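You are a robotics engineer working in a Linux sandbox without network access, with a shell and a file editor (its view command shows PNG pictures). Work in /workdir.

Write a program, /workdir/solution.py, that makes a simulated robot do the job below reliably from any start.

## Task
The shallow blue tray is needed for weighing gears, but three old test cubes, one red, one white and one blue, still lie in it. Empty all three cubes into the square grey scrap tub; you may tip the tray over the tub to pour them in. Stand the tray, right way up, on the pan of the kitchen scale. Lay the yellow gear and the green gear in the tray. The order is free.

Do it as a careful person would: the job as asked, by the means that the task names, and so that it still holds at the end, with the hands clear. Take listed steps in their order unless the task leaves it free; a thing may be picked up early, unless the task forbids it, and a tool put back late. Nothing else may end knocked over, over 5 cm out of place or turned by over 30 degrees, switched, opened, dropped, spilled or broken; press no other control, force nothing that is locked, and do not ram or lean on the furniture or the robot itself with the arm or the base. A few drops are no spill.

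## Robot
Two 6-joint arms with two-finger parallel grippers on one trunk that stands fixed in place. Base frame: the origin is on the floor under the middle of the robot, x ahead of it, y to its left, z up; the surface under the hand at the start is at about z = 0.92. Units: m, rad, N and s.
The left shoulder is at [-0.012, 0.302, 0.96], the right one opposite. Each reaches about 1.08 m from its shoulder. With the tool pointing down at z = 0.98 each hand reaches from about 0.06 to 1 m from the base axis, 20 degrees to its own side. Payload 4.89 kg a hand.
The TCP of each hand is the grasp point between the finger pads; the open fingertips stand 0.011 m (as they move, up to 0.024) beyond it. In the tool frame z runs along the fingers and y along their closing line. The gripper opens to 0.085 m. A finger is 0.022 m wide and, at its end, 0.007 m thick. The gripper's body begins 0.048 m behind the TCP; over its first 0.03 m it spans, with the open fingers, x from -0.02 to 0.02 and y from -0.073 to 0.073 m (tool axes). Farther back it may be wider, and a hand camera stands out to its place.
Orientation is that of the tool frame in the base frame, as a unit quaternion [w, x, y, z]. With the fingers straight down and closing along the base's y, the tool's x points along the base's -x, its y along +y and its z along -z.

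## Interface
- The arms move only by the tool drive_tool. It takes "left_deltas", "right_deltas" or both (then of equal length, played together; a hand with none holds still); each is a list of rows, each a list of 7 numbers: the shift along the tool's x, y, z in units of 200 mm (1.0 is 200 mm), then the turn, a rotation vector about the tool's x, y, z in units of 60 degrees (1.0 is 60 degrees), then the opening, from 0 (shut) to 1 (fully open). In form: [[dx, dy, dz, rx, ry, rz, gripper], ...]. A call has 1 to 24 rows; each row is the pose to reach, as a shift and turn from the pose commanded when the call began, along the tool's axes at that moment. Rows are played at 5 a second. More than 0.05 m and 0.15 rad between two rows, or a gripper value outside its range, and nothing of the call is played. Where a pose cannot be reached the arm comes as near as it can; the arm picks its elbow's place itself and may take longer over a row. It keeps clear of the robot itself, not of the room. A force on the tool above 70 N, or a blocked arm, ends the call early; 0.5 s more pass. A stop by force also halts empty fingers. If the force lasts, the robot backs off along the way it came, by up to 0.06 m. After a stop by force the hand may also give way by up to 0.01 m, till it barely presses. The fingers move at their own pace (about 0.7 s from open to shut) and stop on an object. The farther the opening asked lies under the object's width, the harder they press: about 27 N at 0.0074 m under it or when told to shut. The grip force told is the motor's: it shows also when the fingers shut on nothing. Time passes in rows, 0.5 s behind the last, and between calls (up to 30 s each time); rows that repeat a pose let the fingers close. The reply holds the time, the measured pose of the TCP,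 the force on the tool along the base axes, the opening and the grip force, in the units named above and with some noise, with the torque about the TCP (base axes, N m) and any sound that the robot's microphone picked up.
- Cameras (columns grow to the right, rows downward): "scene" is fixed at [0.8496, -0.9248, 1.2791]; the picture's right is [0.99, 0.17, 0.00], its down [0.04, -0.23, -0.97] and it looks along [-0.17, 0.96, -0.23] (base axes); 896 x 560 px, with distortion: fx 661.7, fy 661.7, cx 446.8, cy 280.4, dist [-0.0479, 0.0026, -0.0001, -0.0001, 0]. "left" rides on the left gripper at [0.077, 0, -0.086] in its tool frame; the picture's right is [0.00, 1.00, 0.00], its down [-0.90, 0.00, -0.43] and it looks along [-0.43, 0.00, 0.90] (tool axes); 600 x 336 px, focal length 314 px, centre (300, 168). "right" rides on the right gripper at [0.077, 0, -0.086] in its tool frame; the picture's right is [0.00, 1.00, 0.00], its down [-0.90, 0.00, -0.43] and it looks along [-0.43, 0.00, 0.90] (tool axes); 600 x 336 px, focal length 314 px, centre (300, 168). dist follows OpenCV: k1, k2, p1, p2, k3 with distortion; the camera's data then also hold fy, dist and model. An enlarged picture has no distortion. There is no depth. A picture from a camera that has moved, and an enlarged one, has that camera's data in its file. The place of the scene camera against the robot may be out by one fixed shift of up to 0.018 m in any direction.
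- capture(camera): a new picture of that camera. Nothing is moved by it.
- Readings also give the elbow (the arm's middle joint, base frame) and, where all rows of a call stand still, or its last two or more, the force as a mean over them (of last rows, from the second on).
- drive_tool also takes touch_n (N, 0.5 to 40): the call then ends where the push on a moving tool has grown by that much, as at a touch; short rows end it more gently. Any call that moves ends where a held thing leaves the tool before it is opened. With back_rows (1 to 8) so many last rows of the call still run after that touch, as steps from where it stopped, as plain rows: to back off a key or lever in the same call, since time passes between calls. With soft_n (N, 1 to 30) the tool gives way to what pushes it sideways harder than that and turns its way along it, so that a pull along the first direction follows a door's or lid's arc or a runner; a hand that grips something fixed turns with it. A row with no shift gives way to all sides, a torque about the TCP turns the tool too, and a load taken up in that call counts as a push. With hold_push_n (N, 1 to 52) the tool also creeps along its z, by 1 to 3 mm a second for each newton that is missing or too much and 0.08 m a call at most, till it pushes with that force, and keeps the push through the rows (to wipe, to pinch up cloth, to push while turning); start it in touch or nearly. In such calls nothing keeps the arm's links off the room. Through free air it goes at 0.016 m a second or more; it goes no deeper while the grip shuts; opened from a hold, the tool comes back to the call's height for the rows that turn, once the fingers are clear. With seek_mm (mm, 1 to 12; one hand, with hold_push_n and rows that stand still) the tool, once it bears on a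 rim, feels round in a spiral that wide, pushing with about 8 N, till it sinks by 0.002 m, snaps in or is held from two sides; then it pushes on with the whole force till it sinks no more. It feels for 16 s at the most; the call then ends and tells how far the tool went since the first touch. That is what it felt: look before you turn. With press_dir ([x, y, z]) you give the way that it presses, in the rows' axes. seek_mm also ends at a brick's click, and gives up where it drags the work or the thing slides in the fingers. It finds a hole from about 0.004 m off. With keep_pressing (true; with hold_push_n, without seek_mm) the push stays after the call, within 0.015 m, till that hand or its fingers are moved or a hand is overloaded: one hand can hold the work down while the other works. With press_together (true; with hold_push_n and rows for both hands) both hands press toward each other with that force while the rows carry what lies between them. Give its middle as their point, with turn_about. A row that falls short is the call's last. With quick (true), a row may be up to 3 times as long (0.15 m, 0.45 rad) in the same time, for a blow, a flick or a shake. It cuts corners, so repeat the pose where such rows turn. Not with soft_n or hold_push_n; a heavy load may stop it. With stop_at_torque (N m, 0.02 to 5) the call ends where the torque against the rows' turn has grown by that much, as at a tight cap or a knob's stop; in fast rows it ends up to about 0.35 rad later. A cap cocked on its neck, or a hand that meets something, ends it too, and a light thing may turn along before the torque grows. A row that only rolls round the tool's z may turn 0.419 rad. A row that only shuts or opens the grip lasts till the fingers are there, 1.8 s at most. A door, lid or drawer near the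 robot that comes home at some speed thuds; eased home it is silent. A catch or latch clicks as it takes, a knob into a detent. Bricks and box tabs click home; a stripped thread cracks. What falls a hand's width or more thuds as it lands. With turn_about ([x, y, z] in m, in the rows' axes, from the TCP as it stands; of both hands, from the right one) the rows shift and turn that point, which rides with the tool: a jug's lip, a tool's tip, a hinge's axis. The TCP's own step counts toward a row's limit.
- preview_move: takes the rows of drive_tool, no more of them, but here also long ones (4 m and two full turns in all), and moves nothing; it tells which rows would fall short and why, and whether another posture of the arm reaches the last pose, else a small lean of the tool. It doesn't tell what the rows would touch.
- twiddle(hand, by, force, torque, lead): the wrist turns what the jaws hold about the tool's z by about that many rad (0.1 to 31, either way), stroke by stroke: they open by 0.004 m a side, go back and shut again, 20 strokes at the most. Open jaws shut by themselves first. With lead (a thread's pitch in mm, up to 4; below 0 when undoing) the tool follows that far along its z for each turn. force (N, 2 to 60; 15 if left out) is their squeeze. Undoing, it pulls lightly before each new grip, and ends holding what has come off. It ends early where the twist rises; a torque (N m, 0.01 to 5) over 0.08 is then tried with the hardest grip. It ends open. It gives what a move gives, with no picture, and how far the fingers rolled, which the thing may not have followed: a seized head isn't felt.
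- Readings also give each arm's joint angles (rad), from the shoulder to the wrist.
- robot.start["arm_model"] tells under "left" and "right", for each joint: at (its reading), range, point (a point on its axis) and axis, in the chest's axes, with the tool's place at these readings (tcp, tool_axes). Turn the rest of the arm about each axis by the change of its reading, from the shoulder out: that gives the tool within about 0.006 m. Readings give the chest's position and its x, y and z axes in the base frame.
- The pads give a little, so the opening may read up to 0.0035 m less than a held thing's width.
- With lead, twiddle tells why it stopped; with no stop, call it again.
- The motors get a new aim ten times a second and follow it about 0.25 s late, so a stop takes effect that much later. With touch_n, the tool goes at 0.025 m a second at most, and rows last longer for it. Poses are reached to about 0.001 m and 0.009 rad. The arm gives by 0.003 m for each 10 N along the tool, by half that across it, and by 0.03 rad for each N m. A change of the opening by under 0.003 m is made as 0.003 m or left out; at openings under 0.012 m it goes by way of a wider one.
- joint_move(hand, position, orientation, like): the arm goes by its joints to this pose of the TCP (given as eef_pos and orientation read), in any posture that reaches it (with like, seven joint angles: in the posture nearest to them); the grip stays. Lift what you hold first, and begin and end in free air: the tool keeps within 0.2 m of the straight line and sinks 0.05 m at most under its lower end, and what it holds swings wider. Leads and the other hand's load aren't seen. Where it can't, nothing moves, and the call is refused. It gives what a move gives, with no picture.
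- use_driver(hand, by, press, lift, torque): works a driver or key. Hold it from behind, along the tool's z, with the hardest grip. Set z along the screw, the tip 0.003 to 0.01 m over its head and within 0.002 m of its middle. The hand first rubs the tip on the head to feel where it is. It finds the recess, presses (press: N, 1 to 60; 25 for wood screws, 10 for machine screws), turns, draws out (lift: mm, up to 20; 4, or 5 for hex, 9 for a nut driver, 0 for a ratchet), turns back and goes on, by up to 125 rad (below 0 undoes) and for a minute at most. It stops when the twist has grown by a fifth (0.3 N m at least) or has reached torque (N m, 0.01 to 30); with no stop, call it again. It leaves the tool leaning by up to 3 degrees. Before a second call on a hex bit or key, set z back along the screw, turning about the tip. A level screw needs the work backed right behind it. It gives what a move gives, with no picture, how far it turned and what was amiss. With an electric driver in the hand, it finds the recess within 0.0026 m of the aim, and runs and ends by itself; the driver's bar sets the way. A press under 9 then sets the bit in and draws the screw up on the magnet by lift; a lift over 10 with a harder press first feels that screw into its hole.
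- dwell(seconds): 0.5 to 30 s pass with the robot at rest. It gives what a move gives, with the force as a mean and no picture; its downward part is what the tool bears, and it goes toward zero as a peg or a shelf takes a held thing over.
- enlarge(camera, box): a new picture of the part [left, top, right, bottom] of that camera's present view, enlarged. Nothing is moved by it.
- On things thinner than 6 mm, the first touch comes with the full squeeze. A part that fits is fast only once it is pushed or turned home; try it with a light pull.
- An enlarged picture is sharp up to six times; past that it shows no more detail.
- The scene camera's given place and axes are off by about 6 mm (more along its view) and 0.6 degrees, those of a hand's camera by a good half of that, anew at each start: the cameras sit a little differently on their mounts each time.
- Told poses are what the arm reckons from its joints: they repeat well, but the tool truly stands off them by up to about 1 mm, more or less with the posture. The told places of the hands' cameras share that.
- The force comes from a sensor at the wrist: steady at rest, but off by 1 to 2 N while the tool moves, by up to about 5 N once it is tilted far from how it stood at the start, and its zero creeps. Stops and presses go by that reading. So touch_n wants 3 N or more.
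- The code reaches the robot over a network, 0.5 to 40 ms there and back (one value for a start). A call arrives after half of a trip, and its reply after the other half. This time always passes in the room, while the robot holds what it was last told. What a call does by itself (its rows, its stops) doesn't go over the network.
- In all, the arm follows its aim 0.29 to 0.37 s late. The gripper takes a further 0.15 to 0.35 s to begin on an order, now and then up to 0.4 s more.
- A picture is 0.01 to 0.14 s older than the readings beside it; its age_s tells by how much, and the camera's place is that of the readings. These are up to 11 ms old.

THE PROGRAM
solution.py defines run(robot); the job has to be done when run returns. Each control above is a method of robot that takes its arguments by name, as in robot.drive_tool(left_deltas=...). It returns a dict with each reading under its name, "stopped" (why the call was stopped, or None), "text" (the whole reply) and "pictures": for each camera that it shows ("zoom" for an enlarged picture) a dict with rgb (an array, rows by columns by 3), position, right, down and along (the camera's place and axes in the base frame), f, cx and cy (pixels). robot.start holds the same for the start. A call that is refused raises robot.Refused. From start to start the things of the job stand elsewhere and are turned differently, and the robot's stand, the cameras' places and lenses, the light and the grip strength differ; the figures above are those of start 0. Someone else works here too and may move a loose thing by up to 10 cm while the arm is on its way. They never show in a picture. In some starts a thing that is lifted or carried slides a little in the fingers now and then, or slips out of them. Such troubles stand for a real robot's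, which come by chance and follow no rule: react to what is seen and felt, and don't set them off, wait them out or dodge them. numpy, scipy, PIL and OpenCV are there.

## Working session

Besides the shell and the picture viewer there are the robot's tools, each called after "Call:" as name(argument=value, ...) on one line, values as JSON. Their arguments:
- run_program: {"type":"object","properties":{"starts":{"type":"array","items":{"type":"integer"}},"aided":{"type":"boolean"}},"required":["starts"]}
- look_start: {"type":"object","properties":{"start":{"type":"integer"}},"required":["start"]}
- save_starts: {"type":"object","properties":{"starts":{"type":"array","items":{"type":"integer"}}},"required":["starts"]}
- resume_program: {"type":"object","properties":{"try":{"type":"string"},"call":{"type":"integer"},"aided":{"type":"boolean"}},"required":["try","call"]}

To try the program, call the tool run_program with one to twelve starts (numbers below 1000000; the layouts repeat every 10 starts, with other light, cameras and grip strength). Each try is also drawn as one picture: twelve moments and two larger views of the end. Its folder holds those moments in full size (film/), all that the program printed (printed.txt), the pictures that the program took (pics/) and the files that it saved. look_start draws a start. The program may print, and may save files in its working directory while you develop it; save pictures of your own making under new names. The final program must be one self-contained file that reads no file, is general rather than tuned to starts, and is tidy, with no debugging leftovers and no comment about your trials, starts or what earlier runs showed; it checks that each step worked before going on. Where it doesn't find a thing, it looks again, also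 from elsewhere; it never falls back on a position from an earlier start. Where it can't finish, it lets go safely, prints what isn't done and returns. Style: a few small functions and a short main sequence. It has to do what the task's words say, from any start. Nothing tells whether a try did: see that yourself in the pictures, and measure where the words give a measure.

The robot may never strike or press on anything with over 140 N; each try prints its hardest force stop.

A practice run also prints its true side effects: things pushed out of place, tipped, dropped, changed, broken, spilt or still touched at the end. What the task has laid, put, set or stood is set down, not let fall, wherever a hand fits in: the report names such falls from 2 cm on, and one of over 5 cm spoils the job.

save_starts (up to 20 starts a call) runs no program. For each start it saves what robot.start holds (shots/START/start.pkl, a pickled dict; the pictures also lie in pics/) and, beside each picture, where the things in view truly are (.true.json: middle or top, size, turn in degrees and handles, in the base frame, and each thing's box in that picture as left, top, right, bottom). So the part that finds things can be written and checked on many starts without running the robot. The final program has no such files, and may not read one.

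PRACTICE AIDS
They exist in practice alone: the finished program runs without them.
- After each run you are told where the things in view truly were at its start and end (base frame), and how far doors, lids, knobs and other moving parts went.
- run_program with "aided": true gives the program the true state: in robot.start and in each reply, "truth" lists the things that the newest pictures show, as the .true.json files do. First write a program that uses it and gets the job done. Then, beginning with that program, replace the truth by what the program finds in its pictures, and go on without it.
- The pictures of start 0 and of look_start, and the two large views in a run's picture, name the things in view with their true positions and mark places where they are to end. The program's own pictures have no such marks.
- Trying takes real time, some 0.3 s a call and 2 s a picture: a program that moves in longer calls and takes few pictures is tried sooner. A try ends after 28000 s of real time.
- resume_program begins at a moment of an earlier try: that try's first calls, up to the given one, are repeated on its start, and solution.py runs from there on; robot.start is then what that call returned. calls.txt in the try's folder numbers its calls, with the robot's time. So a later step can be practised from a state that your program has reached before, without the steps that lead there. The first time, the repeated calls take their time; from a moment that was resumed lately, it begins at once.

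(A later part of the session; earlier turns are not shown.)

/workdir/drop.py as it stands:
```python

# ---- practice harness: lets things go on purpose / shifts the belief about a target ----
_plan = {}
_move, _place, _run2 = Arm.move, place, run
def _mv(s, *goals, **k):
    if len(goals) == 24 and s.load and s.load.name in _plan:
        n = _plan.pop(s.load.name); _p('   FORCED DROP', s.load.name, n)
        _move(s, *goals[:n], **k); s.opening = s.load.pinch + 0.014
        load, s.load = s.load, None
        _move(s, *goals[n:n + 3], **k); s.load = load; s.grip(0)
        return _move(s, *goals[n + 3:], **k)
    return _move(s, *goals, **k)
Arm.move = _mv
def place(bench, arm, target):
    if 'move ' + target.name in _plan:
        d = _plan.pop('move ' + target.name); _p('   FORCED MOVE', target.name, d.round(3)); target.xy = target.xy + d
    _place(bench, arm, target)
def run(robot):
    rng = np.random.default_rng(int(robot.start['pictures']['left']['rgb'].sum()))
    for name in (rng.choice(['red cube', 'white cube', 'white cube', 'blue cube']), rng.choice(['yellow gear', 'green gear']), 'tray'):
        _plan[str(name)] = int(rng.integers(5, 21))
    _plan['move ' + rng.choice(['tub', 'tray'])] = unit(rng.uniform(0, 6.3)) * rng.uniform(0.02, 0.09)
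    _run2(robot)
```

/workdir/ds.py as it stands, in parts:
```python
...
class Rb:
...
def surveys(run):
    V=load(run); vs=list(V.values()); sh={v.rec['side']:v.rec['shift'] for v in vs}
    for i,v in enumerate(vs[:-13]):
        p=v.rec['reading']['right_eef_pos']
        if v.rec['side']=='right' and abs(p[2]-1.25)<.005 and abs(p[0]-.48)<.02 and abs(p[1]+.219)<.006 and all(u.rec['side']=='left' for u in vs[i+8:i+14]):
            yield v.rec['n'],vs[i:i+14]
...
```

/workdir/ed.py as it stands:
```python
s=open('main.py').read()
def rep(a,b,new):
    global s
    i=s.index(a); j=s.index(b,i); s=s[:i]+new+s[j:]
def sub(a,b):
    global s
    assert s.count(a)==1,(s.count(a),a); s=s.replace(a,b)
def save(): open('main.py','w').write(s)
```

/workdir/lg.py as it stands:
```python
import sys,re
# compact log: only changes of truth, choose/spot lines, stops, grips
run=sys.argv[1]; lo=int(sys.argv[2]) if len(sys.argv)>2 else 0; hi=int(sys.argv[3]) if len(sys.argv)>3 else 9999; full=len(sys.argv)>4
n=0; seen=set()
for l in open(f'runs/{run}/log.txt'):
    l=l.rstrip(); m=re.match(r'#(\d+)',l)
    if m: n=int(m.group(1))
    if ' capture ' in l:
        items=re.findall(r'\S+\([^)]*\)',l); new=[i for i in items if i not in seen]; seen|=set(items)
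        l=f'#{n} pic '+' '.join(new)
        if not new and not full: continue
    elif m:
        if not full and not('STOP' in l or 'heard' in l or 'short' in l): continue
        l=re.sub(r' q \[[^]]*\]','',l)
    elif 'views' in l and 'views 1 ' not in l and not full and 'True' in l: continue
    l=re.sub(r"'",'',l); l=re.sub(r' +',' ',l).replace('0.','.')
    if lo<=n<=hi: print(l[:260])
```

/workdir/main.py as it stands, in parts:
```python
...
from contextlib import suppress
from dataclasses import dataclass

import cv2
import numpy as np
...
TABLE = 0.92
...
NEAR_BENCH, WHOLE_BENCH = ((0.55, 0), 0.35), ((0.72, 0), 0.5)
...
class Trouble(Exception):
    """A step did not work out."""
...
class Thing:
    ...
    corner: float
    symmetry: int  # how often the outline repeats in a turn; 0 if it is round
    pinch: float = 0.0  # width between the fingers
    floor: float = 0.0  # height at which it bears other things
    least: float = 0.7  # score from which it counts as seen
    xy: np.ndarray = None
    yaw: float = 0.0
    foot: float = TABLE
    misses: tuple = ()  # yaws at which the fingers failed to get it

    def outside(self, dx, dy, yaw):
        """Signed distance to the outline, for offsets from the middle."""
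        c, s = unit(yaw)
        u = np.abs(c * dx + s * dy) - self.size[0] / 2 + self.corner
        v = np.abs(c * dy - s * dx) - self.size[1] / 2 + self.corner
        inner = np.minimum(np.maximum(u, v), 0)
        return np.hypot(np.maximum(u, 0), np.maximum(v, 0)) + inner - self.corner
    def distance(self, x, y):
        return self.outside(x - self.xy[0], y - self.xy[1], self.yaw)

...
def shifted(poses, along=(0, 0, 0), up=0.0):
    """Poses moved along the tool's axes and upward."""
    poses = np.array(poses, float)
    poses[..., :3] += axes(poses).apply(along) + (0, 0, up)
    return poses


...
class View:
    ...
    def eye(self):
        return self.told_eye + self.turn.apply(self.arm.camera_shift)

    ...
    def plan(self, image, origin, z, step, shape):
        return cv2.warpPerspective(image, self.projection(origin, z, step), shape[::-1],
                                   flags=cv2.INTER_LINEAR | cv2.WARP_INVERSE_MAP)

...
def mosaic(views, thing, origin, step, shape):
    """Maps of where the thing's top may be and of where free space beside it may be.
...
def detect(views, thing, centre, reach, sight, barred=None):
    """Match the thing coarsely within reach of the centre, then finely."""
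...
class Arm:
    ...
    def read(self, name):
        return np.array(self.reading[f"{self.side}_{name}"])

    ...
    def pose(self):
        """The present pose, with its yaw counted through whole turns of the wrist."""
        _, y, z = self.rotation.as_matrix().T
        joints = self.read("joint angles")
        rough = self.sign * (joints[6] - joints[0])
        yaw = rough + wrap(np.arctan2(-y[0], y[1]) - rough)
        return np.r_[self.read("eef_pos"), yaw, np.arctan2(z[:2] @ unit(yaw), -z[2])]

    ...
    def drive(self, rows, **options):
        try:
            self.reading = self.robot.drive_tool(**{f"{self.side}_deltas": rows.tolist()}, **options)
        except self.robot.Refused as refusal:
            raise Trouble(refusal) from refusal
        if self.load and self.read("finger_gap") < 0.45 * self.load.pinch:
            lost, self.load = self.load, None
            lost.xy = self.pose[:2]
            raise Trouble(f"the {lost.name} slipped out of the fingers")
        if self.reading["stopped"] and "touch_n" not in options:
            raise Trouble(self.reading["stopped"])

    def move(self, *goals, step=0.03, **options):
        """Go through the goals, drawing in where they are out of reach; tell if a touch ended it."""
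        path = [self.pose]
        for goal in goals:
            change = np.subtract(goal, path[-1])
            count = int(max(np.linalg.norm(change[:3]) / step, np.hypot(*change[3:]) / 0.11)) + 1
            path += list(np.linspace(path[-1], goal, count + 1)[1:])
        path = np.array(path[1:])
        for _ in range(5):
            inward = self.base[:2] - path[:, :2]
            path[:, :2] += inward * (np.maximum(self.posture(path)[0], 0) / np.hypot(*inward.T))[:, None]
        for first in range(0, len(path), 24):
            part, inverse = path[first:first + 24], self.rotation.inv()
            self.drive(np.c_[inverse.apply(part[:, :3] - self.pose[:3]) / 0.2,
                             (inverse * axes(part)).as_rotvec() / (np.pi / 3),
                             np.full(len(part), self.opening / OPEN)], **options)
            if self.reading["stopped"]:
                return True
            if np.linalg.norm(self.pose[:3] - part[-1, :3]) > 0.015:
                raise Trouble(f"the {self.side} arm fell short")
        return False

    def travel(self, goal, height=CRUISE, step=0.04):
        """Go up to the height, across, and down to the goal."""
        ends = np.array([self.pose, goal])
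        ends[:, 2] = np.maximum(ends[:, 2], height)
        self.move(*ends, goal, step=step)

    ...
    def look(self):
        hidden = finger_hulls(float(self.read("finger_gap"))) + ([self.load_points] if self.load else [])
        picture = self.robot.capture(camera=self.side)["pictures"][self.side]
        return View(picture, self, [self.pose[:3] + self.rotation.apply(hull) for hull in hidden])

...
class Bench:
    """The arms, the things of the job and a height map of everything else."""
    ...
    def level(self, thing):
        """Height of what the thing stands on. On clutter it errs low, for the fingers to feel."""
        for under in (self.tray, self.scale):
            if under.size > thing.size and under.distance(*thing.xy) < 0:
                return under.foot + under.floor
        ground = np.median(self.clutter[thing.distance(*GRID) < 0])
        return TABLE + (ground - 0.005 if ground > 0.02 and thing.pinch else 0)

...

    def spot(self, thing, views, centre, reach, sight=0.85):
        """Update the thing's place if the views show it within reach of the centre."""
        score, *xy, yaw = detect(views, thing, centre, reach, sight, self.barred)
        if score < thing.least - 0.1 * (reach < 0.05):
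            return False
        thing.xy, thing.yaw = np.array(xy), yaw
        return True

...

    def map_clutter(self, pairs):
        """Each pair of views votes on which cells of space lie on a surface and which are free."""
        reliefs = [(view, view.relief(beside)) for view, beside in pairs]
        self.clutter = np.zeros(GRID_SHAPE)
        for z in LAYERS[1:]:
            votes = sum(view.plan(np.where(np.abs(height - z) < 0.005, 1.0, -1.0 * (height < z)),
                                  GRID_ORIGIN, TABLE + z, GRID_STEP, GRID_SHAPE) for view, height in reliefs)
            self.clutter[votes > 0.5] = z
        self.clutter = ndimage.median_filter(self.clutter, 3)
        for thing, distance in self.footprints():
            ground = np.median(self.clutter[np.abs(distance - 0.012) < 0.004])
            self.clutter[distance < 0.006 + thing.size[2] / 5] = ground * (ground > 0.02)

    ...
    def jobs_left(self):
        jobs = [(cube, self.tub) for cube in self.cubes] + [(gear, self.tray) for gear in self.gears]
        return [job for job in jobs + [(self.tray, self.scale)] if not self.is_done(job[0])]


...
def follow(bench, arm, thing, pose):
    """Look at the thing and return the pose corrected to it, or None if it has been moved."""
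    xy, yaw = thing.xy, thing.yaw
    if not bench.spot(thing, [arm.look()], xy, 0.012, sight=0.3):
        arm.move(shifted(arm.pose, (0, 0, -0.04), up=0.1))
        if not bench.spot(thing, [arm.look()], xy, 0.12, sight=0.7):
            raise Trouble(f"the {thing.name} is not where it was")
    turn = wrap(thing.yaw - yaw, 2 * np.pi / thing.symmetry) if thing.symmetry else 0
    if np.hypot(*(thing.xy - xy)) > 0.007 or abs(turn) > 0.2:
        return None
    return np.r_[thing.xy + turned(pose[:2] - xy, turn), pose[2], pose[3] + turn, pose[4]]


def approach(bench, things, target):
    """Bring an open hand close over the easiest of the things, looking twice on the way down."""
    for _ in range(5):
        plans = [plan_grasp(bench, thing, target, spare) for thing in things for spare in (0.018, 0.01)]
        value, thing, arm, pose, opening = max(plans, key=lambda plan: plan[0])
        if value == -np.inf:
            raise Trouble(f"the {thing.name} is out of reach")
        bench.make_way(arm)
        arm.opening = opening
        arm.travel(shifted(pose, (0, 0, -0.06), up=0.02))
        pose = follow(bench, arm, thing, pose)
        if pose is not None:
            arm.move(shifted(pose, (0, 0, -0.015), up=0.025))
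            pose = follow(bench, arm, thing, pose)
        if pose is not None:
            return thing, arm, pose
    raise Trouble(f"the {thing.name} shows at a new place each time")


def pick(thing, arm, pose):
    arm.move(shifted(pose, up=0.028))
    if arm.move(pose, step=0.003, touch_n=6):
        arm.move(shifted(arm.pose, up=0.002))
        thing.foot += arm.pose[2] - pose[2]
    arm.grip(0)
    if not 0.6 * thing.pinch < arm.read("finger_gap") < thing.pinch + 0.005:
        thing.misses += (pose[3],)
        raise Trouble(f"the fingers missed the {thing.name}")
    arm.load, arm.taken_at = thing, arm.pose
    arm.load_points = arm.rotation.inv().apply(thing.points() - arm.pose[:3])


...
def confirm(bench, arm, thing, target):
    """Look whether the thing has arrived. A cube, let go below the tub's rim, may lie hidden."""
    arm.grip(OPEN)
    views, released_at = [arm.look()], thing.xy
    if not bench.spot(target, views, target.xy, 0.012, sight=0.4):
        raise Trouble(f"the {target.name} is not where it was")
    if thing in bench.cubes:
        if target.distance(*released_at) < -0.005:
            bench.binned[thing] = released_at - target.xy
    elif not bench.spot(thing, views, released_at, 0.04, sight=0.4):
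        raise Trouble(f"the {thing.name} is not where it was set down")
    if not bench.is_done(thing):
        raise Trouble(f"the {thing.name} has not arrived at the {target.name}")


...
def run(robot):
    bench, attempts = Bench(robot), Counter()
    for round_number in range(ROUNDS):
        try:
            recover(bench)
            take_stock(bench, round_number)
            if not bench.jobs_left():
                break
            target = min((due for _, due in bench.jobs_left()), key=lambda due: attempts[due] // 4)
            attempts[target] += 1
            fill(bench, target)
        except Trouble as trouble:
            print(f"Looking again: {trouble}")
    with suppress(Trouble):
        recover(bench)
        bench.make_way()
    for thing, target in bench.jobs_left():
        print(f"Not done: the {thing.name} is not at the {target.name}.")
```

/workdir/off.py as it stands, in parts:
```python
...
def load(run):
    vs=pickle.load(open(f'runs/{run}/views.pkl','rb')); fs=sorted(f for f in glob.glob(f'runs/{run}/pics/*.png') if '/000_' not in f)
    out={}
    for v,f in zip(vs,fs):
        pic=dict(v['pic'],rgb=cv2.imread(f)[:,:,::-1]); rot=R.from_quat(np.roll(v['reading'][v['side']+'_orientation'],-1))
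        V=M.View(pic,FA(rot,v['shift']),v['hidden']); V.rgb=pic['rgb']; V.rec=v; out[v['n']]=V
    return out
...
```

Call:
run_program(starts=[30,31,32,33,34,35], aided=true)

```text
start 30: the program ran to its end; ended at 944 s after 625 calls; force stops 0; side effects: bracket white was pushed out of place; picture: runs/010_start30/film.png
truly, at the start (base frame, m): test cube middle [0.565, -0.185, 0.934], turned -90.0 degrees; scrap tub middle [0.503, 0.004, 0.95], turned 157.0 degrees; test cube middle [0.515, -0.23, 0.934], turned -90.0 degrees; test cube middle [0.565, -0.275, 0.934], turned -90.0 degrees; parts tray middle [0.54, -0.23, 0.935], turned -90.0 degrees; kitchen scale pan top [0.808, 0.2, 0.938], turned -88.0 degrees; gear middle [0.875, -0.083, 0.928], turned -19.0 degrees; parts tray top [0.54, -0.23, 0.924], turned -90.0 degrees; gear middle [1.068, -0.216, 0.928], turned 69.0 degrees; support scrap middle [0.492, 0.011, 0.93], turned 169.0 degrees; support scrap middle [0.504, -0.023, 0.93], turned -171.0 degrees; support scrap middle [0.527, 0.015, 0.93], turned 149.0 degrees
truly, at the end (base frame, m): scrap tub middle [0.503, 0.004, 0.95], turned 157.0 degrees; parts tray middle [0.807, 0.201, 0.953], turned -86.0 degrees; kitchen scale pan top [0.808, 0.2, 0.938], turned -88.0 degrees; gear middle [0.813, 0.249, 0.95], turned 0.0 degrees; parts tray top [0.807, 0.201, 0.942], turned -86.0 degrees
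truly, parts that move: spray bottle trigger turns from 0 (shut) to 20 (open) degrees: -0 at the start, -0 to -0 on the way, -0 at the end; kitchen scale tare button slides from 0 (shut) to 2 (open) mm: -0 at the start, -0 to -0 on the way, -0 at the end; dryer start key slides from 0 (shut) to 2 (open) mm: -0 at the start, -0 to -0 on the way, -0 at the end; filament dryer lid turns from 0 (shut) to 100 (open) degrees: -0 at the start, -0 to -0 on the way, -0 at the end; dryer heat dial turns from -90 (shut) to 90 (open) degrees: -90 at the start, -90 to -90 on the way, -90 at the end
Looking again: the white cube slipped out of the fingers
Looking again: the green gear slipped out of the fingers
Looking again: the green gear slipped out of the fingers
Looking again: the green gear is not in sight
Looking again: the green gear is not in sight
Looking again: the tray slipped out of the fingers
Looking again: the green gear is not in sight
Looking again: the green gear is not in sight
Looking again: the green gear is not in sight
Looking again: the green gear is not in sight
Looking again: the green gear is not in sight
Looking again: the green gear is not in sight
Looking again: the green gear is not in sight
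Looking again: the green gear is not in sight
Not done: the green gear is not at the tray.

start 31: the program ran to its end; ended at 883 s after 627 calls; force stops 0; side effects: none; picture: runs/010_start31/film.png
truly, at the start (base frame, m): test cube middle [0.615, -0.135, 0.934], turned -90.0 degrees; scrap tub middle [0.511, 0.1, 0.95], turned 71.0 degrees; test cube middle [0.565, -0.18, 0.934], turned -90.0 degrees; test cube middle [0.615, -0.225, 0.934], turned -90.0 degrees; parts tray middle [0.59, -0.18, 0.935], turned -90.0 degrees; kitchen scale pan top [0.858, 0.25, 0.938], turned -88.0 degrees; gear middle [1.05, -0.297, 0.928], turned -161.0 degrees; parts tray top [0.59, -0.18, 0.924], turned -90.0 degrees; gear middle [1.004, -0.014, 0.928], turned 17.0 degrees; support scrap middle [0.485, 0.097, 0.93], turned 103.0 degrees; support scrap middle [0.517, 0.111, 0.93], turned 83.0 degrees; support scrap middle [0.524, 0.076, 0.93], turned 63.0 degrees; sanding block middle [0.77, -0.21, 0.935], turned -5.0 degrees; kitchen scale tare button middle [0.756, 0.192, 0.939], slid to -0.0 (shut 0.0, open 0.002); printed block middle [0.78, -0.11, 0.935], turned -96.0 degrees; hex key middle [0.75, 0.075, 0.922], turned -20.0 degrees
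truly, at the end (base frame, m): test cube middle [0.503, 0.106, 0.946], turned -111.0 degrees; scrap tub middle [0.511, 0.1, 0.95], turned 71.0 degrees; test cube middle [0.539, 0.112, 0.934], turned 32.0 degrees; test cube middle [0.501, 0.077, 0.938], turned -132.0 degrees; parts tray middle [0.729, 0.17, 0.952], turned -89.0 degrees; kitchen scale pan top [0.858, 0.25, 0.938], turned -88.0 degrees; gear middle [0.734, 0.137, 0.947], turned -160.0 degrees; parts tray top [0.73, 0.171, 0.941], turned -89.0 degrees; gear middle [0.837, -0.115, 0.928], turned 18.0 degrees
truly, parts that move: kitchen scale tare button slides from 0 (shut) to 2 (open) mm: -0 at the start, -0 to -0 on the way, -0 at the end; dryer start key slides from 0 (shut) to 2 (open) mm: -0 at the start, -0 to -0 on the way, -0 at the end
Looking again: the white cube slipped out of the fingers
Looking again: the green gear slipped out of the fingers
Looking again: the green gear is not in sight
Looking again: the green gear is not in sight
Looking again: the green gear is not in sight
Looking again: the tray slipped out of the fingers
Looking again: the tray is not where it was
Looking again: the tray is not where it was
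Looking again: the tray is not where it was
Looking again: the green gear is not in sight
Looking again: the green gear is not in sight
Looking again: the green gear is not in sight
Looking again: the green gear is not in sight
Looking again: the tray is not where it was
Looking again: the tray is not where it was
Not done: the green gear is not at the tray.
Not done: the tray is not at the scale.

start 32: the program ran to its end; ended at 645 s after 412 calls; force stops 0; side effects: none; picture: runs/010_start32/film.png
truly, at the start (base frame, m): test cube middle [0.565, -0.135, 0.934], turned -90.0 degrees; scrap tub middle [0.548, 0.014, 0.95], turned -101.0 degrees; test cube middle [0.515, -0.18, 0.934], turned -90.0 degrees; test cube middle [0.565, -0.225, 0.934], turned -90.0 degrees; parts tray middle [0.54, -0.18, 0.935], turned -90.0 degrees; kitchen scale pan top [0.808, 0.25, 0.938], turned -88.0 degrees; gear middle [1.046, -0.169, 0.928], turned 169.0 degrees; parts tray top [0.54, -0.18, 0.924], turned -90.0 degrees; gear middle [0.862, 0.018, 0.928], turned -86.0 degrees; sanding block middle [0.72, -0.21, 0.935], turned -5.0 degrees; support scrap middle [0.544, 0.002, 0.93], turned -89.0 degrees; printed block middle [0.73, -0.11, 0.935], turned -96.0 degrees; support scrap middle [0.574, 0.021, 0.93], turned -69.0 degrees; support scrap middle [0.532, 0.035, 0.93], turned -109.0 degrees; spare build plate middle [0.78, -0.4, 0.922], turned -87.0 degrees
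truly, at the end (base frame, m): scrap tub middle [0.548, 0.014, 0.95], turned -101.0 degrees; test cube middle [0.534, 0.017, 0.946], turned -100.0 degrees; parts tray middle [0.81, 0.25, 0.953], turned -88.0 degrees; kitchen scale pan top [0.808, 0.25, 0.938], turned -88.0 degrees; gear middle [0.799, 0.219, 0.95], turned -2.0 degrees; parts tray top [0.81, 0.25, 0.942], turned -88.0 degrees; gear middle [0.808, 0.281, 0.95], turned -106.0 degrees
truly, parts that move: kitchen scale tare button slides from 0 (shut) to 2 (open) mm: -0 at the start, -0 to -0 on the way, -0 at the end; dryer start key slides from 0 (shut) to 2 (open) mm: -0 at the start, -0 to -0 on the way, -0 at the end; filament dryer lid turns from 0 (shut) to 100 (open) degrees: -0 at the start, -0 to -0 on the way, -0 at the end; dryer heat dial turns from -90 (shut) to 90 (open) degrees: -90 at the start, -90 to -90 on the way, -90 at the end
Looking again: the tub is not where it was
Looking again: the white cube slipped out of the fingers
Looking again: the green gear slipped out of the fingers
Looking again: the tray slipped out of the fingers

start 33: the program ran to its end; ended at 980 s after 644 calls; force stops 0; side effects: none; picture: runs/010_start33/film.png
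truly, at the start (base frame, m): test cube middle [0.415, -0.085, 0.934], turned -90.0 degrees; scrap tub middle [0.428, 0.162, 0.95], turned 129.0 degrees; test cube middle [0.365, -0.13, 0.934], turned -90.0 degrees; test cube middle [0.415, -0.175, 0.934], turned -90.0 degrees; parts tray middle [0.39, -0.13, 0.935], turned -90.0 degrees; kitchen scale pan top [0.658, 0.3, 0.938], turned -88.0 degrees; gear middle [0.884, -0.239, 0.928], turned 99.0 degrees; parts tray top [0.39, -0.13, 0.924], turned -90.0 degrees; gear middle [0.902, -0.074, 0.928], turned 155.0 degrees; support scrap middle [0.455, 0.16, 0.93], turned 121.0 degrees; support scrap middle [0.421, 0.173, 0.93], turned 141.0 degrees; support scrap middle [0.417, 0.138, 0.93], turned 161.0 degrees; kitchen scale tare button middle [0.556, 0.242, 0.939], slid to -0.0 (shut 0.0, open 0.002); hex key middle [0.55, 0.125, 0.922], turned -20.0 degrees; desiccant cup middle [0.63, 0.055, 0.958], turned -90.0 degrees; sanding block middle [0.57, -0.16, 0.935], turned -5.0 degrees
truly, at the end (base frame, m): scrap tub middle [0.445, 0.192, 0.95], turned 144.0 degrees; test cube middle [0.457, 0.22, 0.934], turned -30.0 degrees; parts tray middle [0.43, 0.052, 0.965], turned -125.0 degrees; kitchen scale pan top [0.658, 0.3, 0.938], turned -88.0 degrees; gear middle [0.43, 0.037, 0.957], turned 102.0 degrees; parts tray top [0.433, 0.056, 0.955], turned -125.0 degrees; gear middle [0.399, 0.006, 0.94], turned 71.0 degrees; dryer start key middle [0.642, 0.487, 0.962], slid to -0.0 (shut 0.0, open 0.002); dryer heat dial middle [0.64, 0.64, 0.969], turned to -90.0 degrees (shut -90.0, open 90.0)
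truly, parts that move: kitchen scale tare button slides from 0 (shut) to 2 (open) mm: -0 at the start, -0 to -0 on the way, -0 at the end; dryer start key slides from 0 (shut) to 2 (open) mm: -0 at the start, -0 to -0 on the way, -0 at the end; dryer heat dial turns from -90 (shut) to 90 (open) degrees: -90 at the start, -90 to -90 on the way, -90 at the end; spray bottle trigger turns from 0 (shut) to 20 (open) degrees: -0 at the start, -0 to -0 on the way, -0 at the end; filament dryer lid turns from 0 (shut) to 100 (open) degrees: -0 at the start, -0 to -0 on the way, -0 at the end
Looking again: the tub is not where it was
Looking again: the white cube slipped out of the fingers
Looking again: the green gear slipped out of the fingers
Looking again: the tray slipped out of the fingers
Looking again: the tray is not in sight
Looking again: the tray is not where it was
Looking again: the tray is not in sight
Looking again: the tray is not in sight
Looking again: the tray is not where it was
Looking again: the tray is not in sight
Looking again: the tray is not in sight
Looking again: the tray is not where it was
Looking again: the tray is not in sight
Looking again: the tray is not in sight
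Not done: the tray is not at the scale.

start 34: the program ran to its end; ended at 586 s after 372 calls; force stops 0; side effects: none; picture: runs/010_start34/film.png
truly, at the start (base frame, m): test cube middle [0.565, -0.135, 0.934], turned -90.0 degrees; scrap tub middle [0.474, 0.254, 0.95], turned -22.0 degrees; test cube middle [0.515, -0.18, 0.934], turned -90.0 degrees; test cube middle [0.565, -0.225, 0.934], turned -90.0 degrees; parts tray middle [0.54, -0.18, 0.935], turned -90.0 degrees; kitchen scale pan top [0.808, 0.251, 0.938], turned -88.0 degrees; gear middle [0.84, -0.226, 0.928], turned -72.0 degrees; parts tray top [0.54, -0.18, 0.924], turned -90.0 degrees; gear middle [1.041, -0.122, 0.928], turned 74.0 degrees; support scrap middle [0.45, 0.242, 0.93], turned -30.0 degrees; support scrap middle [0.485, 0.248, 0.93], turned -10.0 degrees; support scrap middle [0.472, 0.281, 0.93], turned 10.0 degrees; kitchen scale tare button middle [0.706, 0.192, 0.939], slid to -0.0 (shut 0.0, open 0.002); sanding block middle [0.72, -0.21, 0.935], turned -5.0 degrees; hex key middle [0.7, 0.075, 0.922], turned -20.0 degrees; printed block middle [0.73, -0.11, 0.935], turned -96.0 degrees
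truly, at the end (base frame, m): scrap tub middle [0.474, 0.254, 0.95], turned -22.0 degrees; parts tray middle [0.81, 0.246, 0.953], turned -88.0 degrees; kitchen scale pan top [0.808, 0.251, 0.938], turned -88.0 degrees; gear middle [0.814, 0.273, 0.95], turned -72.0 degrees; parts tray top [0.81, 0.246, 0.942], turned -88.0 degrees; gear middle [0.813, 0.21, 0.95], turned 81.0 degrees; support scrap middle [0.472, 0.282, 0.93], turned 4.0 degrees
truly, parts that move: kitchen scale tare button slides from 0 (shut) to 2 (open) mm: -0 at the start, -0 to -0 on the way, -0 at the end; dryer start key slides from 0 (shut) to 2 (open) mm: -0 at the start, -0 to -0 on the way, -0 at the end; filament dryer lid turns from 0 (shut) to 100 (open) degrees: -0 at the start, -0 to -0 on the way, -0 at the end
Looking again: the tub is not where it was
Looking again: the red cube slipped out of the fingers
Looking again: the green gear slipped out of the fingers

start 35: the program ran to its end; ended at 1052 s after 716 calls; force stops 0; side effects: none; picture: runs/010_start35/film.png
truly, at the start (base frame, m): test cube middle [0.515, -0.135, 0.934], turned -90.0 degrees; scrap tub middle [0.469, 0.265, 0.95], turned 112.0 degrees; test cube middle [0.465, -0.18, 0.934], turned -90.0 degrees; test cube middle [0.515, -0.225, 0.934], turned -90.0 degrees; parts tray middle [0.49, -0.18, 0.935], turned -90.0 degrees; kitchen scale pan top [0.758, 0.25, 0.938], turned -88.0 degrees; gear middle [1.035, -0.214, 0.928], turned 35.0 degrees; parts tray top [0.49, -0.18, 0.924], turned -90.0 degrees; gear middle [0.958, -0.122, 0.928], turned 161.0 degrees; support scrap middle [0.451, 0.245, 0.93], turned 144.0 degrees; support scrap middle [0.494, 0.255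, 0.93], turned 104.0 degrees; support scrap middle [0.466, 0.278, 0.93], turned 124.0 degrees; sanding block middle [0.67, -0.21, 0.935], turned -5.0 degrees; printed block middle [0.68, -0.11, 0.935], turned -96.0 degrees; kitchen scale tare button middle [0.656, 0.192, 0.939], slid to -0.0 (shut 0.0, open 0.002); hex key middle [0.65, 0.075, 0.922], turned -20.0 degrees
truly, at the end (base frame, m): test cube middle [0.477, 0.243, 0.954], turned 21.0 degrees; scrap tub middle [0.469, 0.265, 0.95], turned 112.0 degrees; parts tray middle [0.584, 0.105, 0.945], turned -89.0 degrees; kitchen scale pan top [0.758, 0.25, 0.938], turned -88.0 degrees; gear middle [0.586, 0.075, 0.94], turned -116.0 degrees; parts tray top [0.585, 0.106, 0.934], turned -89.0 degrees; gear middle [0.588, 0.137, 0.944], turned -168.0 degrees
truly, parts that move: kitchen scale tare button slides from 0 (shut) to 2 (open) mm: -0 at the start, -0 to -0 on the way, -0 at the end; spray bottle trigger turns from 0 (shut) to 20 (open) degrees: -0 at the start, -0 to -0 on the way, -0 at the end; dryer start key slides from 0 (shut) to 2 (open) mm: -0 at the start, -0 to -0 on the way, -0 at the end; filament dryer lid turns from 0 (shut) to 100 (open) degrees: -0 at the start, -0 to -0 on the way, -0 at the end; dryer heat dial turns from -90 (shut) to 90 (open) degrees: -90 at the start, -90 to -90 on the way, -90 at the end
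Looking again: the white cube slipped out of the fingers
Looking again: the tray is not where it was
Looking again: the yellow gear slipped out of the fingers
Looking again: the tray slipped out of the fingers
Looking again: the tray is not where it was
Looking again: the tray is not where it was
Looking again: the tray is not where it was
Looking again: the tray is not where it was
Looking again: the tray is not where it was
Looking again: the tray is not where it was
Looking again: the tray is not where it was
Looking again: the tray is not where it was
Looking again: the tray is not where it was
Looking again: the tray is not where it was
Not done: the tray is not at the scale.
```

```bash
cd /workdir
python3 lg.py 010_start30 130 330 | cut -c1-190 | grep -v "views 1[48]" | head -36; echo ======31;  python3 lg.py 010_start31 130 260 | cut -c1-190 | grep -i "gear.044\|green\|FORCED" | head -16
```

```text
#133 pic cube(.518,-.003,.934,-110) cube(.493,.014,.946,-116) cube(.475,-.009,.934,60,TILT90)
 spot tub True .94 [.503 .005] err [. 1.] views 1 foot .92
 spot yellow gear True .91 [ .875 -.083] err [ . -.] views 1 foot .92
 spot yellow gear True .9 [ .875 -.083] err [ . -.] views 1 foot .92
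 grasp yellow gear right [ .875 -.084 .944 .349 .05 ] open .069 room -.3 ease [-.23]
 FORCED MOVE tray [.004 .023]
 release [ .544 -.177 .948 .698 .055] room -.63
 route mm [43 43 45 45 45 45 45 45 45 45 45 45] bow [-11 -11 -4]
#174 pic gear.052(.544,-.177,.972,1)
 verify tray .59
#176 t292.4 r rows8 g.00 touch [.5448, -.177, .9701] gap .0511 F [.9, -.3, 1.8] STOP:stopped in row 8 (right hand): the force on the tool changed by as much as was asked; the commanded pose 
#180 pic gear.052(.545,-.179,.932,-2)
 spot tray True .77 [ .539 -.225] err [-1. 5.] views 1 foot .92
 spot yellow gear True .95 [ .544 -.179] err [-1. -.] views 1 foot .924
 spot green gear True .91 [ 1.067 -.216] err [-1. .] views 1 foot .92
 spot green gear True .9 [ 1.067 -.216] err [-1. .] views 1 foot .92
 grasp green gear right [ 1.062 -.218 .946 -2.793 -.65 ] open .061 room -.14 ease [-.37]
 release [ .534 -.246 .951 .524 -.657] room -.51
 route mm [29 43 43 43 43 44 45 45 45 45 45 45] bow [0 0 0]
 FORCED DROP green gear 6
 TROUBLE the green gear slipped out of the fingers
#195 pic gear.044(.933,-.224,.928,105)
 spot green gear True .95 [ .933 -.223] err [. 1.] views 1 foot .92
 spot green gear True .95 [ .933 -.224] err [ . -.] views 1 foot .92
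 grasp green gear right [ .932 -.222 .946 -1.047 .25 ] open .061 room -.6 ease [-inf]
 release [ .538 -.253 .951 -.698 .25 ] room -.42
 route mm [43 43 43 44 45 45 45 45 45 45 45 45] bow [0 0 0]
#231 t384.6 r rows24 g.00 [.7491, -.2364, .9906] gap .0 F [.3, .4, .1] STOP:stopped in row 14 (right hand): the held thing left the tool; the commanded pose is now the measured one stopped i
 TROUBLE the green gear slipped out of the fingers
#235 pic gear.044(.795,-.25,.941,75,TILT47)
 TROUBLE the green gear is not in sight
 TROUBLE the green gear is not in sight
 spot tray True .93 [ .542 -.227] err [1. 3.] views 1 foot .92
 spot tray True .88 [ .542 -.227] err [1. 3.] views 1 foot .92
 grasp tray left [ .483 -.227 .953 -1.564 . ] open .03 room -.1 ease [-.05]
 release [ .749 .199 .971 -1.518 -.004] room -.84
======31
 spot green gear True .91 [ 1.003 -.015] err [-1. -1.] views 1 foot .92
#169 pic gear.044(.965,-.063,.928,10)
 spot green gear False .0 [ 1.003 -.015] err views 1 foot .92
#171 pic gear.044(.951,-.08,.928,10)
 spot green gear True .9 [ .95 -.081] err [-1. -1.] views 1 foot .92
 spot green gear True .96 [ .95 -.08] err [-1. -.] views 1 foot .92
 spot green gear True .96 [ .95 -.08] err [-1. -.] views 1 foot .92
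 grasp green gear right [ .947 -.081 .947 .175 .3 ] open .061 room -.4 ease [-.27]
 FORCED MOVE tray [ .066 -.027]
 FORCED DROP green gear 9
 TROUBLE the green gear slipped out of the fingers
#186 pic gear.044(.837,-.115,.928,18)
 spot green gear False .66 [ .836 -.116] err views 14 foot .92
 spot green gear False .49 [ 1.026 -.479] err views 14 foot .94
 spot green gear False .51 [ 1.012 -.476] err views 14 foot .955
 TROUBLE the green gear is not in sight
```

```bash
cd /workdir && cat > pv.py <<'E'
# pv.py RUN:n:x:y:thingindex:foot ... -> crops of the survey views around a place + mosaic
from ds import *
rows=[]
for a in sys.argv[1:]:
    run,n,x,y,k,foot=a.split(':'); vs=dict(surveys(run))[int(n)]; B=M.Bench(Rb()); th=B.things[int(k)]; th.foot=float(foot); c=np.array([float(x),float(y)])
    r=.15 if th.floor else .075; st=2*r/180; o=c-r
    best=sorted([v for v in vs[::2] if v.plan(v.clear,c,.93,.001,(2,2)).min()>0],key=lambda v:np.hypot(*(v.eye[:2]-c)))[:4]
    m,_=M.mosaic(vs,th,o,st,(180,180)); ims=[v.plan(v.rgb,o,th.foot+th.size[2],st,(180,180))[::-1,::-1,::-1] for v in best]
    ims+=[np.zeros((180,180,3),np.uint8)]*(4-len(ims))+[np.dstack([(k*127+128)[::-1,::-1]]*3).astype(np.uint8) for k in m]
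    rows.append(np.hstack(ims)); print(a,M.detect(vs,th,c,.05,.85).round(3),[round(M.detect([v],th,c,.05,.85)[0],2) for v in best])
cv2.imwrite('v/h.png',np.vstack(rows))
E
for r in 31 33 35; do echo == $r; python3 lg.py 010_start$r | grep -A14 "FORCED DROP tray" | cut -c1-200 | grep -v "green\|yellow"; done; python3 - <<'E'
import os,sys; os.chdir('/workdir'); sys.path.insert(0,'.')
from ds import *
for r in (31,33,35): print(r,[n for n,_ in surveys(f'010_start{r}')])
E
```

```text
== 31
 FORCED DROP tray 13
#333 t497.4 l rows4 g.20 [.7079, .2053, .9867] gap .0168 F [-.1, -.5, .1] heard=click
 TROUBLE the tray slipped out of the fingers
#339 pic tray(.729,.17,.952,-89,TILT11) gear.052(.734,.137,.947,-160,TILT11)
 spot tray False .5 [.728 .169] err views 1 foot .92
 spot tray False .59 [.735 .166] err views 1 foot .92
 TROUBLE the tray is not where it was
 spot tray False .5 [.728 .167] err views 1 foot .92
 spot tray False .58 [.733 .166] err views 1 foot .92
== 33
 FORCED DROP tray 6
 TROUBLE the tray slipped out of the fingers
#334 pic cube(.433,.181,.938,-14,TILT45) tub(.445,.192,.95,144) cube(.457,.22,.934,-30,TILT90) cube(.455,.177,.934,-1,TILT90) tray(.43,.052,.965,-125,TILT22) gear.052(.43,.037,.957,102,TILT22) gear.04
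 spot tray False .63 [.428 .051] err views 14 foot .92
 spot tray False .69 [.427 .048] err views 14 foot .94
 spot tray False .69 [.426 .048] err views 14 foot .955
 spot tray False .64 [.429 .052] err views 14 foot .92
 spot tray False .69 [.426 .048] err views 14 foot .94
 spot tray False .7 [.426 .048] err views 14 foot .955
 spot tray False .63 [.429 .052] err views 14 foot .92
 spot tray False .68 [.427 .048] err views 14 foot .94
 spot tray False .69 [.425 .048] err views 14 foot .955
 TROUBLE the tray is not in sight
 spot tray False .6 [.431 .052] err views 14 foot .92
== 35
 FORCED DROP tray 9
 TROUBLE the tray slipped out of the fingers
#338 pic tray(.584,.105,.945,-89,TILT6) gear.052(.586,.075,.94,-116,TILT6) gear.044(.588,.137,.944,-168,TILT6)
 spot tray False .49 [.583 .103] err views 1 foot .92
 spot tray True .72 [.587 .103] err [ 3. -2.] views 1 foot .92
 spot tray False .53 [.582 .107] err views 1 foot .92
 spot tray False .64 [.587 .103] err views 1 foot .92
 TROUBLE the tray is not where it was
 spot tray False .48 [.583 .105] err views 1 foot .92
 spot tray True .72 [.586 .104] err [ 2. -1.] views 1 foot .92
 spot tray False .55 [.582 .104] err views 1 foot .92
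 spot tray False .63 [.586 .104] err views 1 foot .92
 TROUBLE the tray is not where it was
31 [3, 89, 136, 186, 236, 266, 296, 339, 373, 407, 441, 471, 501, 531, 561, 595]
33 [3, 60, 136, 183, 243, 292, 334, 364, 398, 428, 458, 492, 522, 552, 586, 616]
35 [3, 90, 137, 185, 247, 296, 338, 376, 414, 452, 490, 528, 566, 604, 642, 680]
```

```bash
cd /workdir && python3 pv.py 010_start30:235:.795:-.25:4:.92 010_start31:186:.837:-.115:4:.92 010_start31:339:.729:.17:1:.92 010_start33:334:.43:.052:1:.92 010_start35:338:.584:.105:1:.92; grep -n "bracket" -r runs/010_start30/*.txt | head -3; python3 - <<'E'
import pickle
seen={}
for v in pickle.load(open('/workdir/runs/010_start30/views.pkl','rb')):
    for t in v['truth'] or []:
        if 'bracket' in t['name'] and 'centre' in t:
            k=(t['name'],tuple(t['centre']),t['yaw'])
            if k not in seen: seen[k]=1; print(v['n'],k,t['size'])
E
```

```text
010_start30:235:.795:-.25:4:.92 [ 0.434  0.795 -0.246  0.   ] [np.float64(0.61), np.float64(0.41), np.float64(0.57), np.float64(0.35)]
010_start31:186:.837:-.115:4:.92 [ 0.661  0.837 -0.116  0.   ] [np.float64(0.62), np.float64(0.79), np.float64(0.64), np.float64(0.79)]
010_start31:339:.729:.17:1:.92 [0.793 0.733 0.169 1.577] [np.float64(0.7), np.float64(0.63), np.float64(0.66), np.float64(0.63)]
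010_start33:334:.43:.052:1:.92 [0.636 0.429 0.052 0.945] [np.float64(0.67), np.float64(0.62)]
010_start35:338:.584:.105:1:.92 [0.853 0.583 0.104 1.56 ] [np.float64(0.66), np.float64(0.83), np.float64(0.7)]
7 ('printed bracket', (0.95, -0.26, 0.933), -65.0) [0.04, 0.024, 0.026]
11 ('printed bracket', (0.95, -0.18, 0.933), -90.0) [0.04, 0.024, 0.026]
199 ('printed bracket', (0.951, -0.263, 0.933), -65.0) [0.04, 0.024, 0.026]
203 ('printed bracket', (0.95, -0.152, 0.933), -125.0) [0.04, 0.024, 0.026]
```

View /workdir/v/h.png

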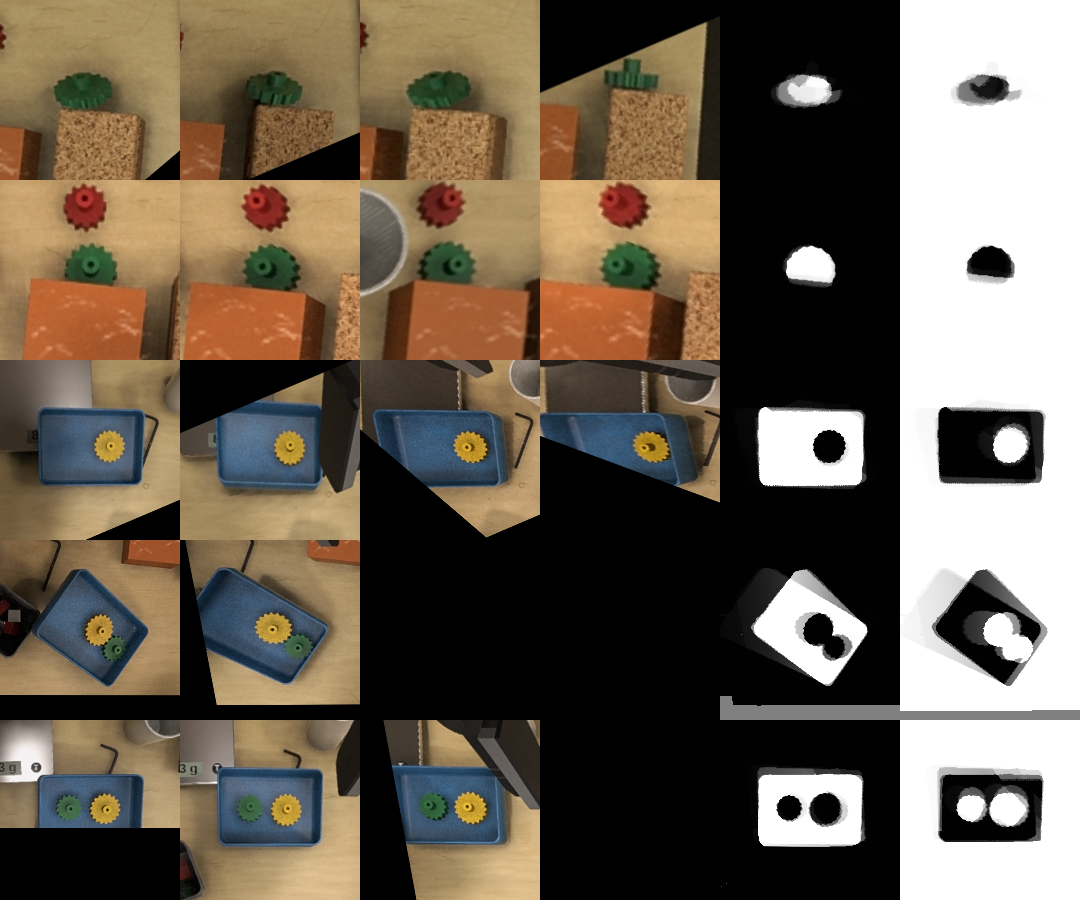

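```bash
cd /workdir && python3 - <<'E'
import os; os.chdir('/workdir')
exec(open('ed.py').read())
sub('''    misses: tuple''','''    fallen: bool = False  # it has slipped, so it may lie aslant
    misses: tuple''')
rep('''        if self.load and self.read("finger_gap")''','''    def move(self''','''        stopped = self.reading["stopped"] or ""
        if self.load and ("left the tool" in stopped or self.read("finger_gap") < 0.45 * self.load.pinch):
            lost, self.load = self.load, None
            lost.xy, lost.fallen = self.pose[:2], True
            raise Trouble(f"the {lost.name} slipped out of the fingers")
        if stopped and "touch_n" not in options:
            raise Trouble(stopped)

''')
rep('    def spot(self','    def map_clutter','''    def spot(self, thing, views, centre, reach, leeway=0.0, sight=0.85):
        """Update the thing's place if the views show it within reach of the centre."""
        score, *xy, yaw = detect(views, thing, centre, reach, sight, self.barred)
        if score < thing.least - leeway:
            return False
        thing.xy, thing.yaw = np.array(xy), yaw
        return True

    def locate(self, thing, views, areas, leeway=0.0):
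        """Search the areas at each level where the thing may stand; refine it at its true level."""
        for (centre, reach), rise in product(areas, (0, 0.02, 0.035) if thing.pinch else (0,)):
            thing.foot = TABLE + rise
            if self.spot(thing, views, centre, reach, leeway):
                thing.foot = self.level(thing)
                return self.spot(thing, views, thing.xy, 0.03, leeway + 0.1)
        return False

    def find(self, thing, views):
        """Look for the thing in the likeliest places first, and last for a poor likeness of it.

        A cube that was last seen by the tub and shows nowhere else counts as being in it.
        """
        last, in_tray = thing.xy, [(self.tray.xy, 0.08)]
        known = [] if last is None or thing in self.binned else [(last, 0.15)]
        if thing in self.cubes:
            areas = in_tray + known
        else:
            areas = [WHOLE_BENCH] if thing in self.gears else known + [NEAR_BENCH, WHOLE_BENCH]
        if self.locate(thing, views, areas):
            self.binned.pop(thing, None)
            return True
        if thing in self.cubes and known and self.tub.distance(*last) < 0.05:
            self.binned[thing] = last - self.tub.xy
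        if thing in self.binned:
            return True
        return bool(thing.pinch and known) and self.locate(thing, views, known + in_tray, leeway=0.3)

    def find_things(self, views):
        self.missing = []
        for thing in self.things:
            if not self.find(thing, views):
                self.missing.append(thing)
                if thing.floor:
                    raise Trouble(f"the {thing.name} is not in sight")

''')
sub("from dataclasses import dataclass\n","from dataclasses import dataclass\nfrom itertools import product\n")
sub("[arm.look()], xy, 0.012, sight=0.3)","[arm.look()], xy, 0.012, leeway=0.1, sight=0.3)")
sub("target.xy, 0.012, sight=0.4)","target.xy, 0.012, leeway=0.1, sight=0.4)")
sub("released_at, 0.04, sight=0.4)","released_at, 0.04, leeway=0.1, sight=0.4)")
sub('''    """Bring an open hand close over the easiest of the things, looking twice on the way down."""''','''    """Bring an open hand over the easiest of the things, looking twice on the way down.

    A single view misjudges a thing that lies aslant, so over a fallen one the hand stays higher.
    """''')
sub('''        arm.travel(shifted(pose, (0, 0, -0.06), up=0.02))
''','''        if thing.fallen:
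            arm.travel(shifted(pose, up=0.08))
            return thing, arm, pose
        arm.travel(shifted(pose, (0, 0, -0.06), up=0.02))
''')
sub('''        if pose is not None:
            return thing, arm, pose''','''        if pose is not None:
            arm.move(shifted(pose, up=0.028))
            return thing, arm, pose''')
sub('''def pick(thing, arm, pose):
    arm.move(shifted(pose, up=0.028))
''','''def pick(thing, arm, pose):
    """Go down to the pose, or until a finger touches, and pinch the thing."""
    points = thing.points()
''')
sub("apply(thing.points() - arm.pose[:3])","apply(points - arm.pose[:3])")
sub("target = min((due for _, due in bench.jobs_left()), key=lambda due: attempts[due] // 4)","_, target = min(bench.jobs_left(), key=lambda job: attempts[job[1]] // 4 - job[0].fallen)")
save()
E
cat main.py dbg.py drop.py > solution.py; python3 -c "import solution" && rm -f log.txt; cat runs/010_start31/calls.txt | sed -n '183,186p;334,339p' | cut -c1-100
```

```text
183 287.5 s drive_tool
184 289.5 s drive_tool
185 293.1 s drive_tool
186 293.1 s capture
334 499.0 s drive_tool
335 500.7 s drive_tool
336 502.5 s drive_tool
337 506.5 s drive_tool
338 509.3 s drive_tool
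339 509.4 s capture
```

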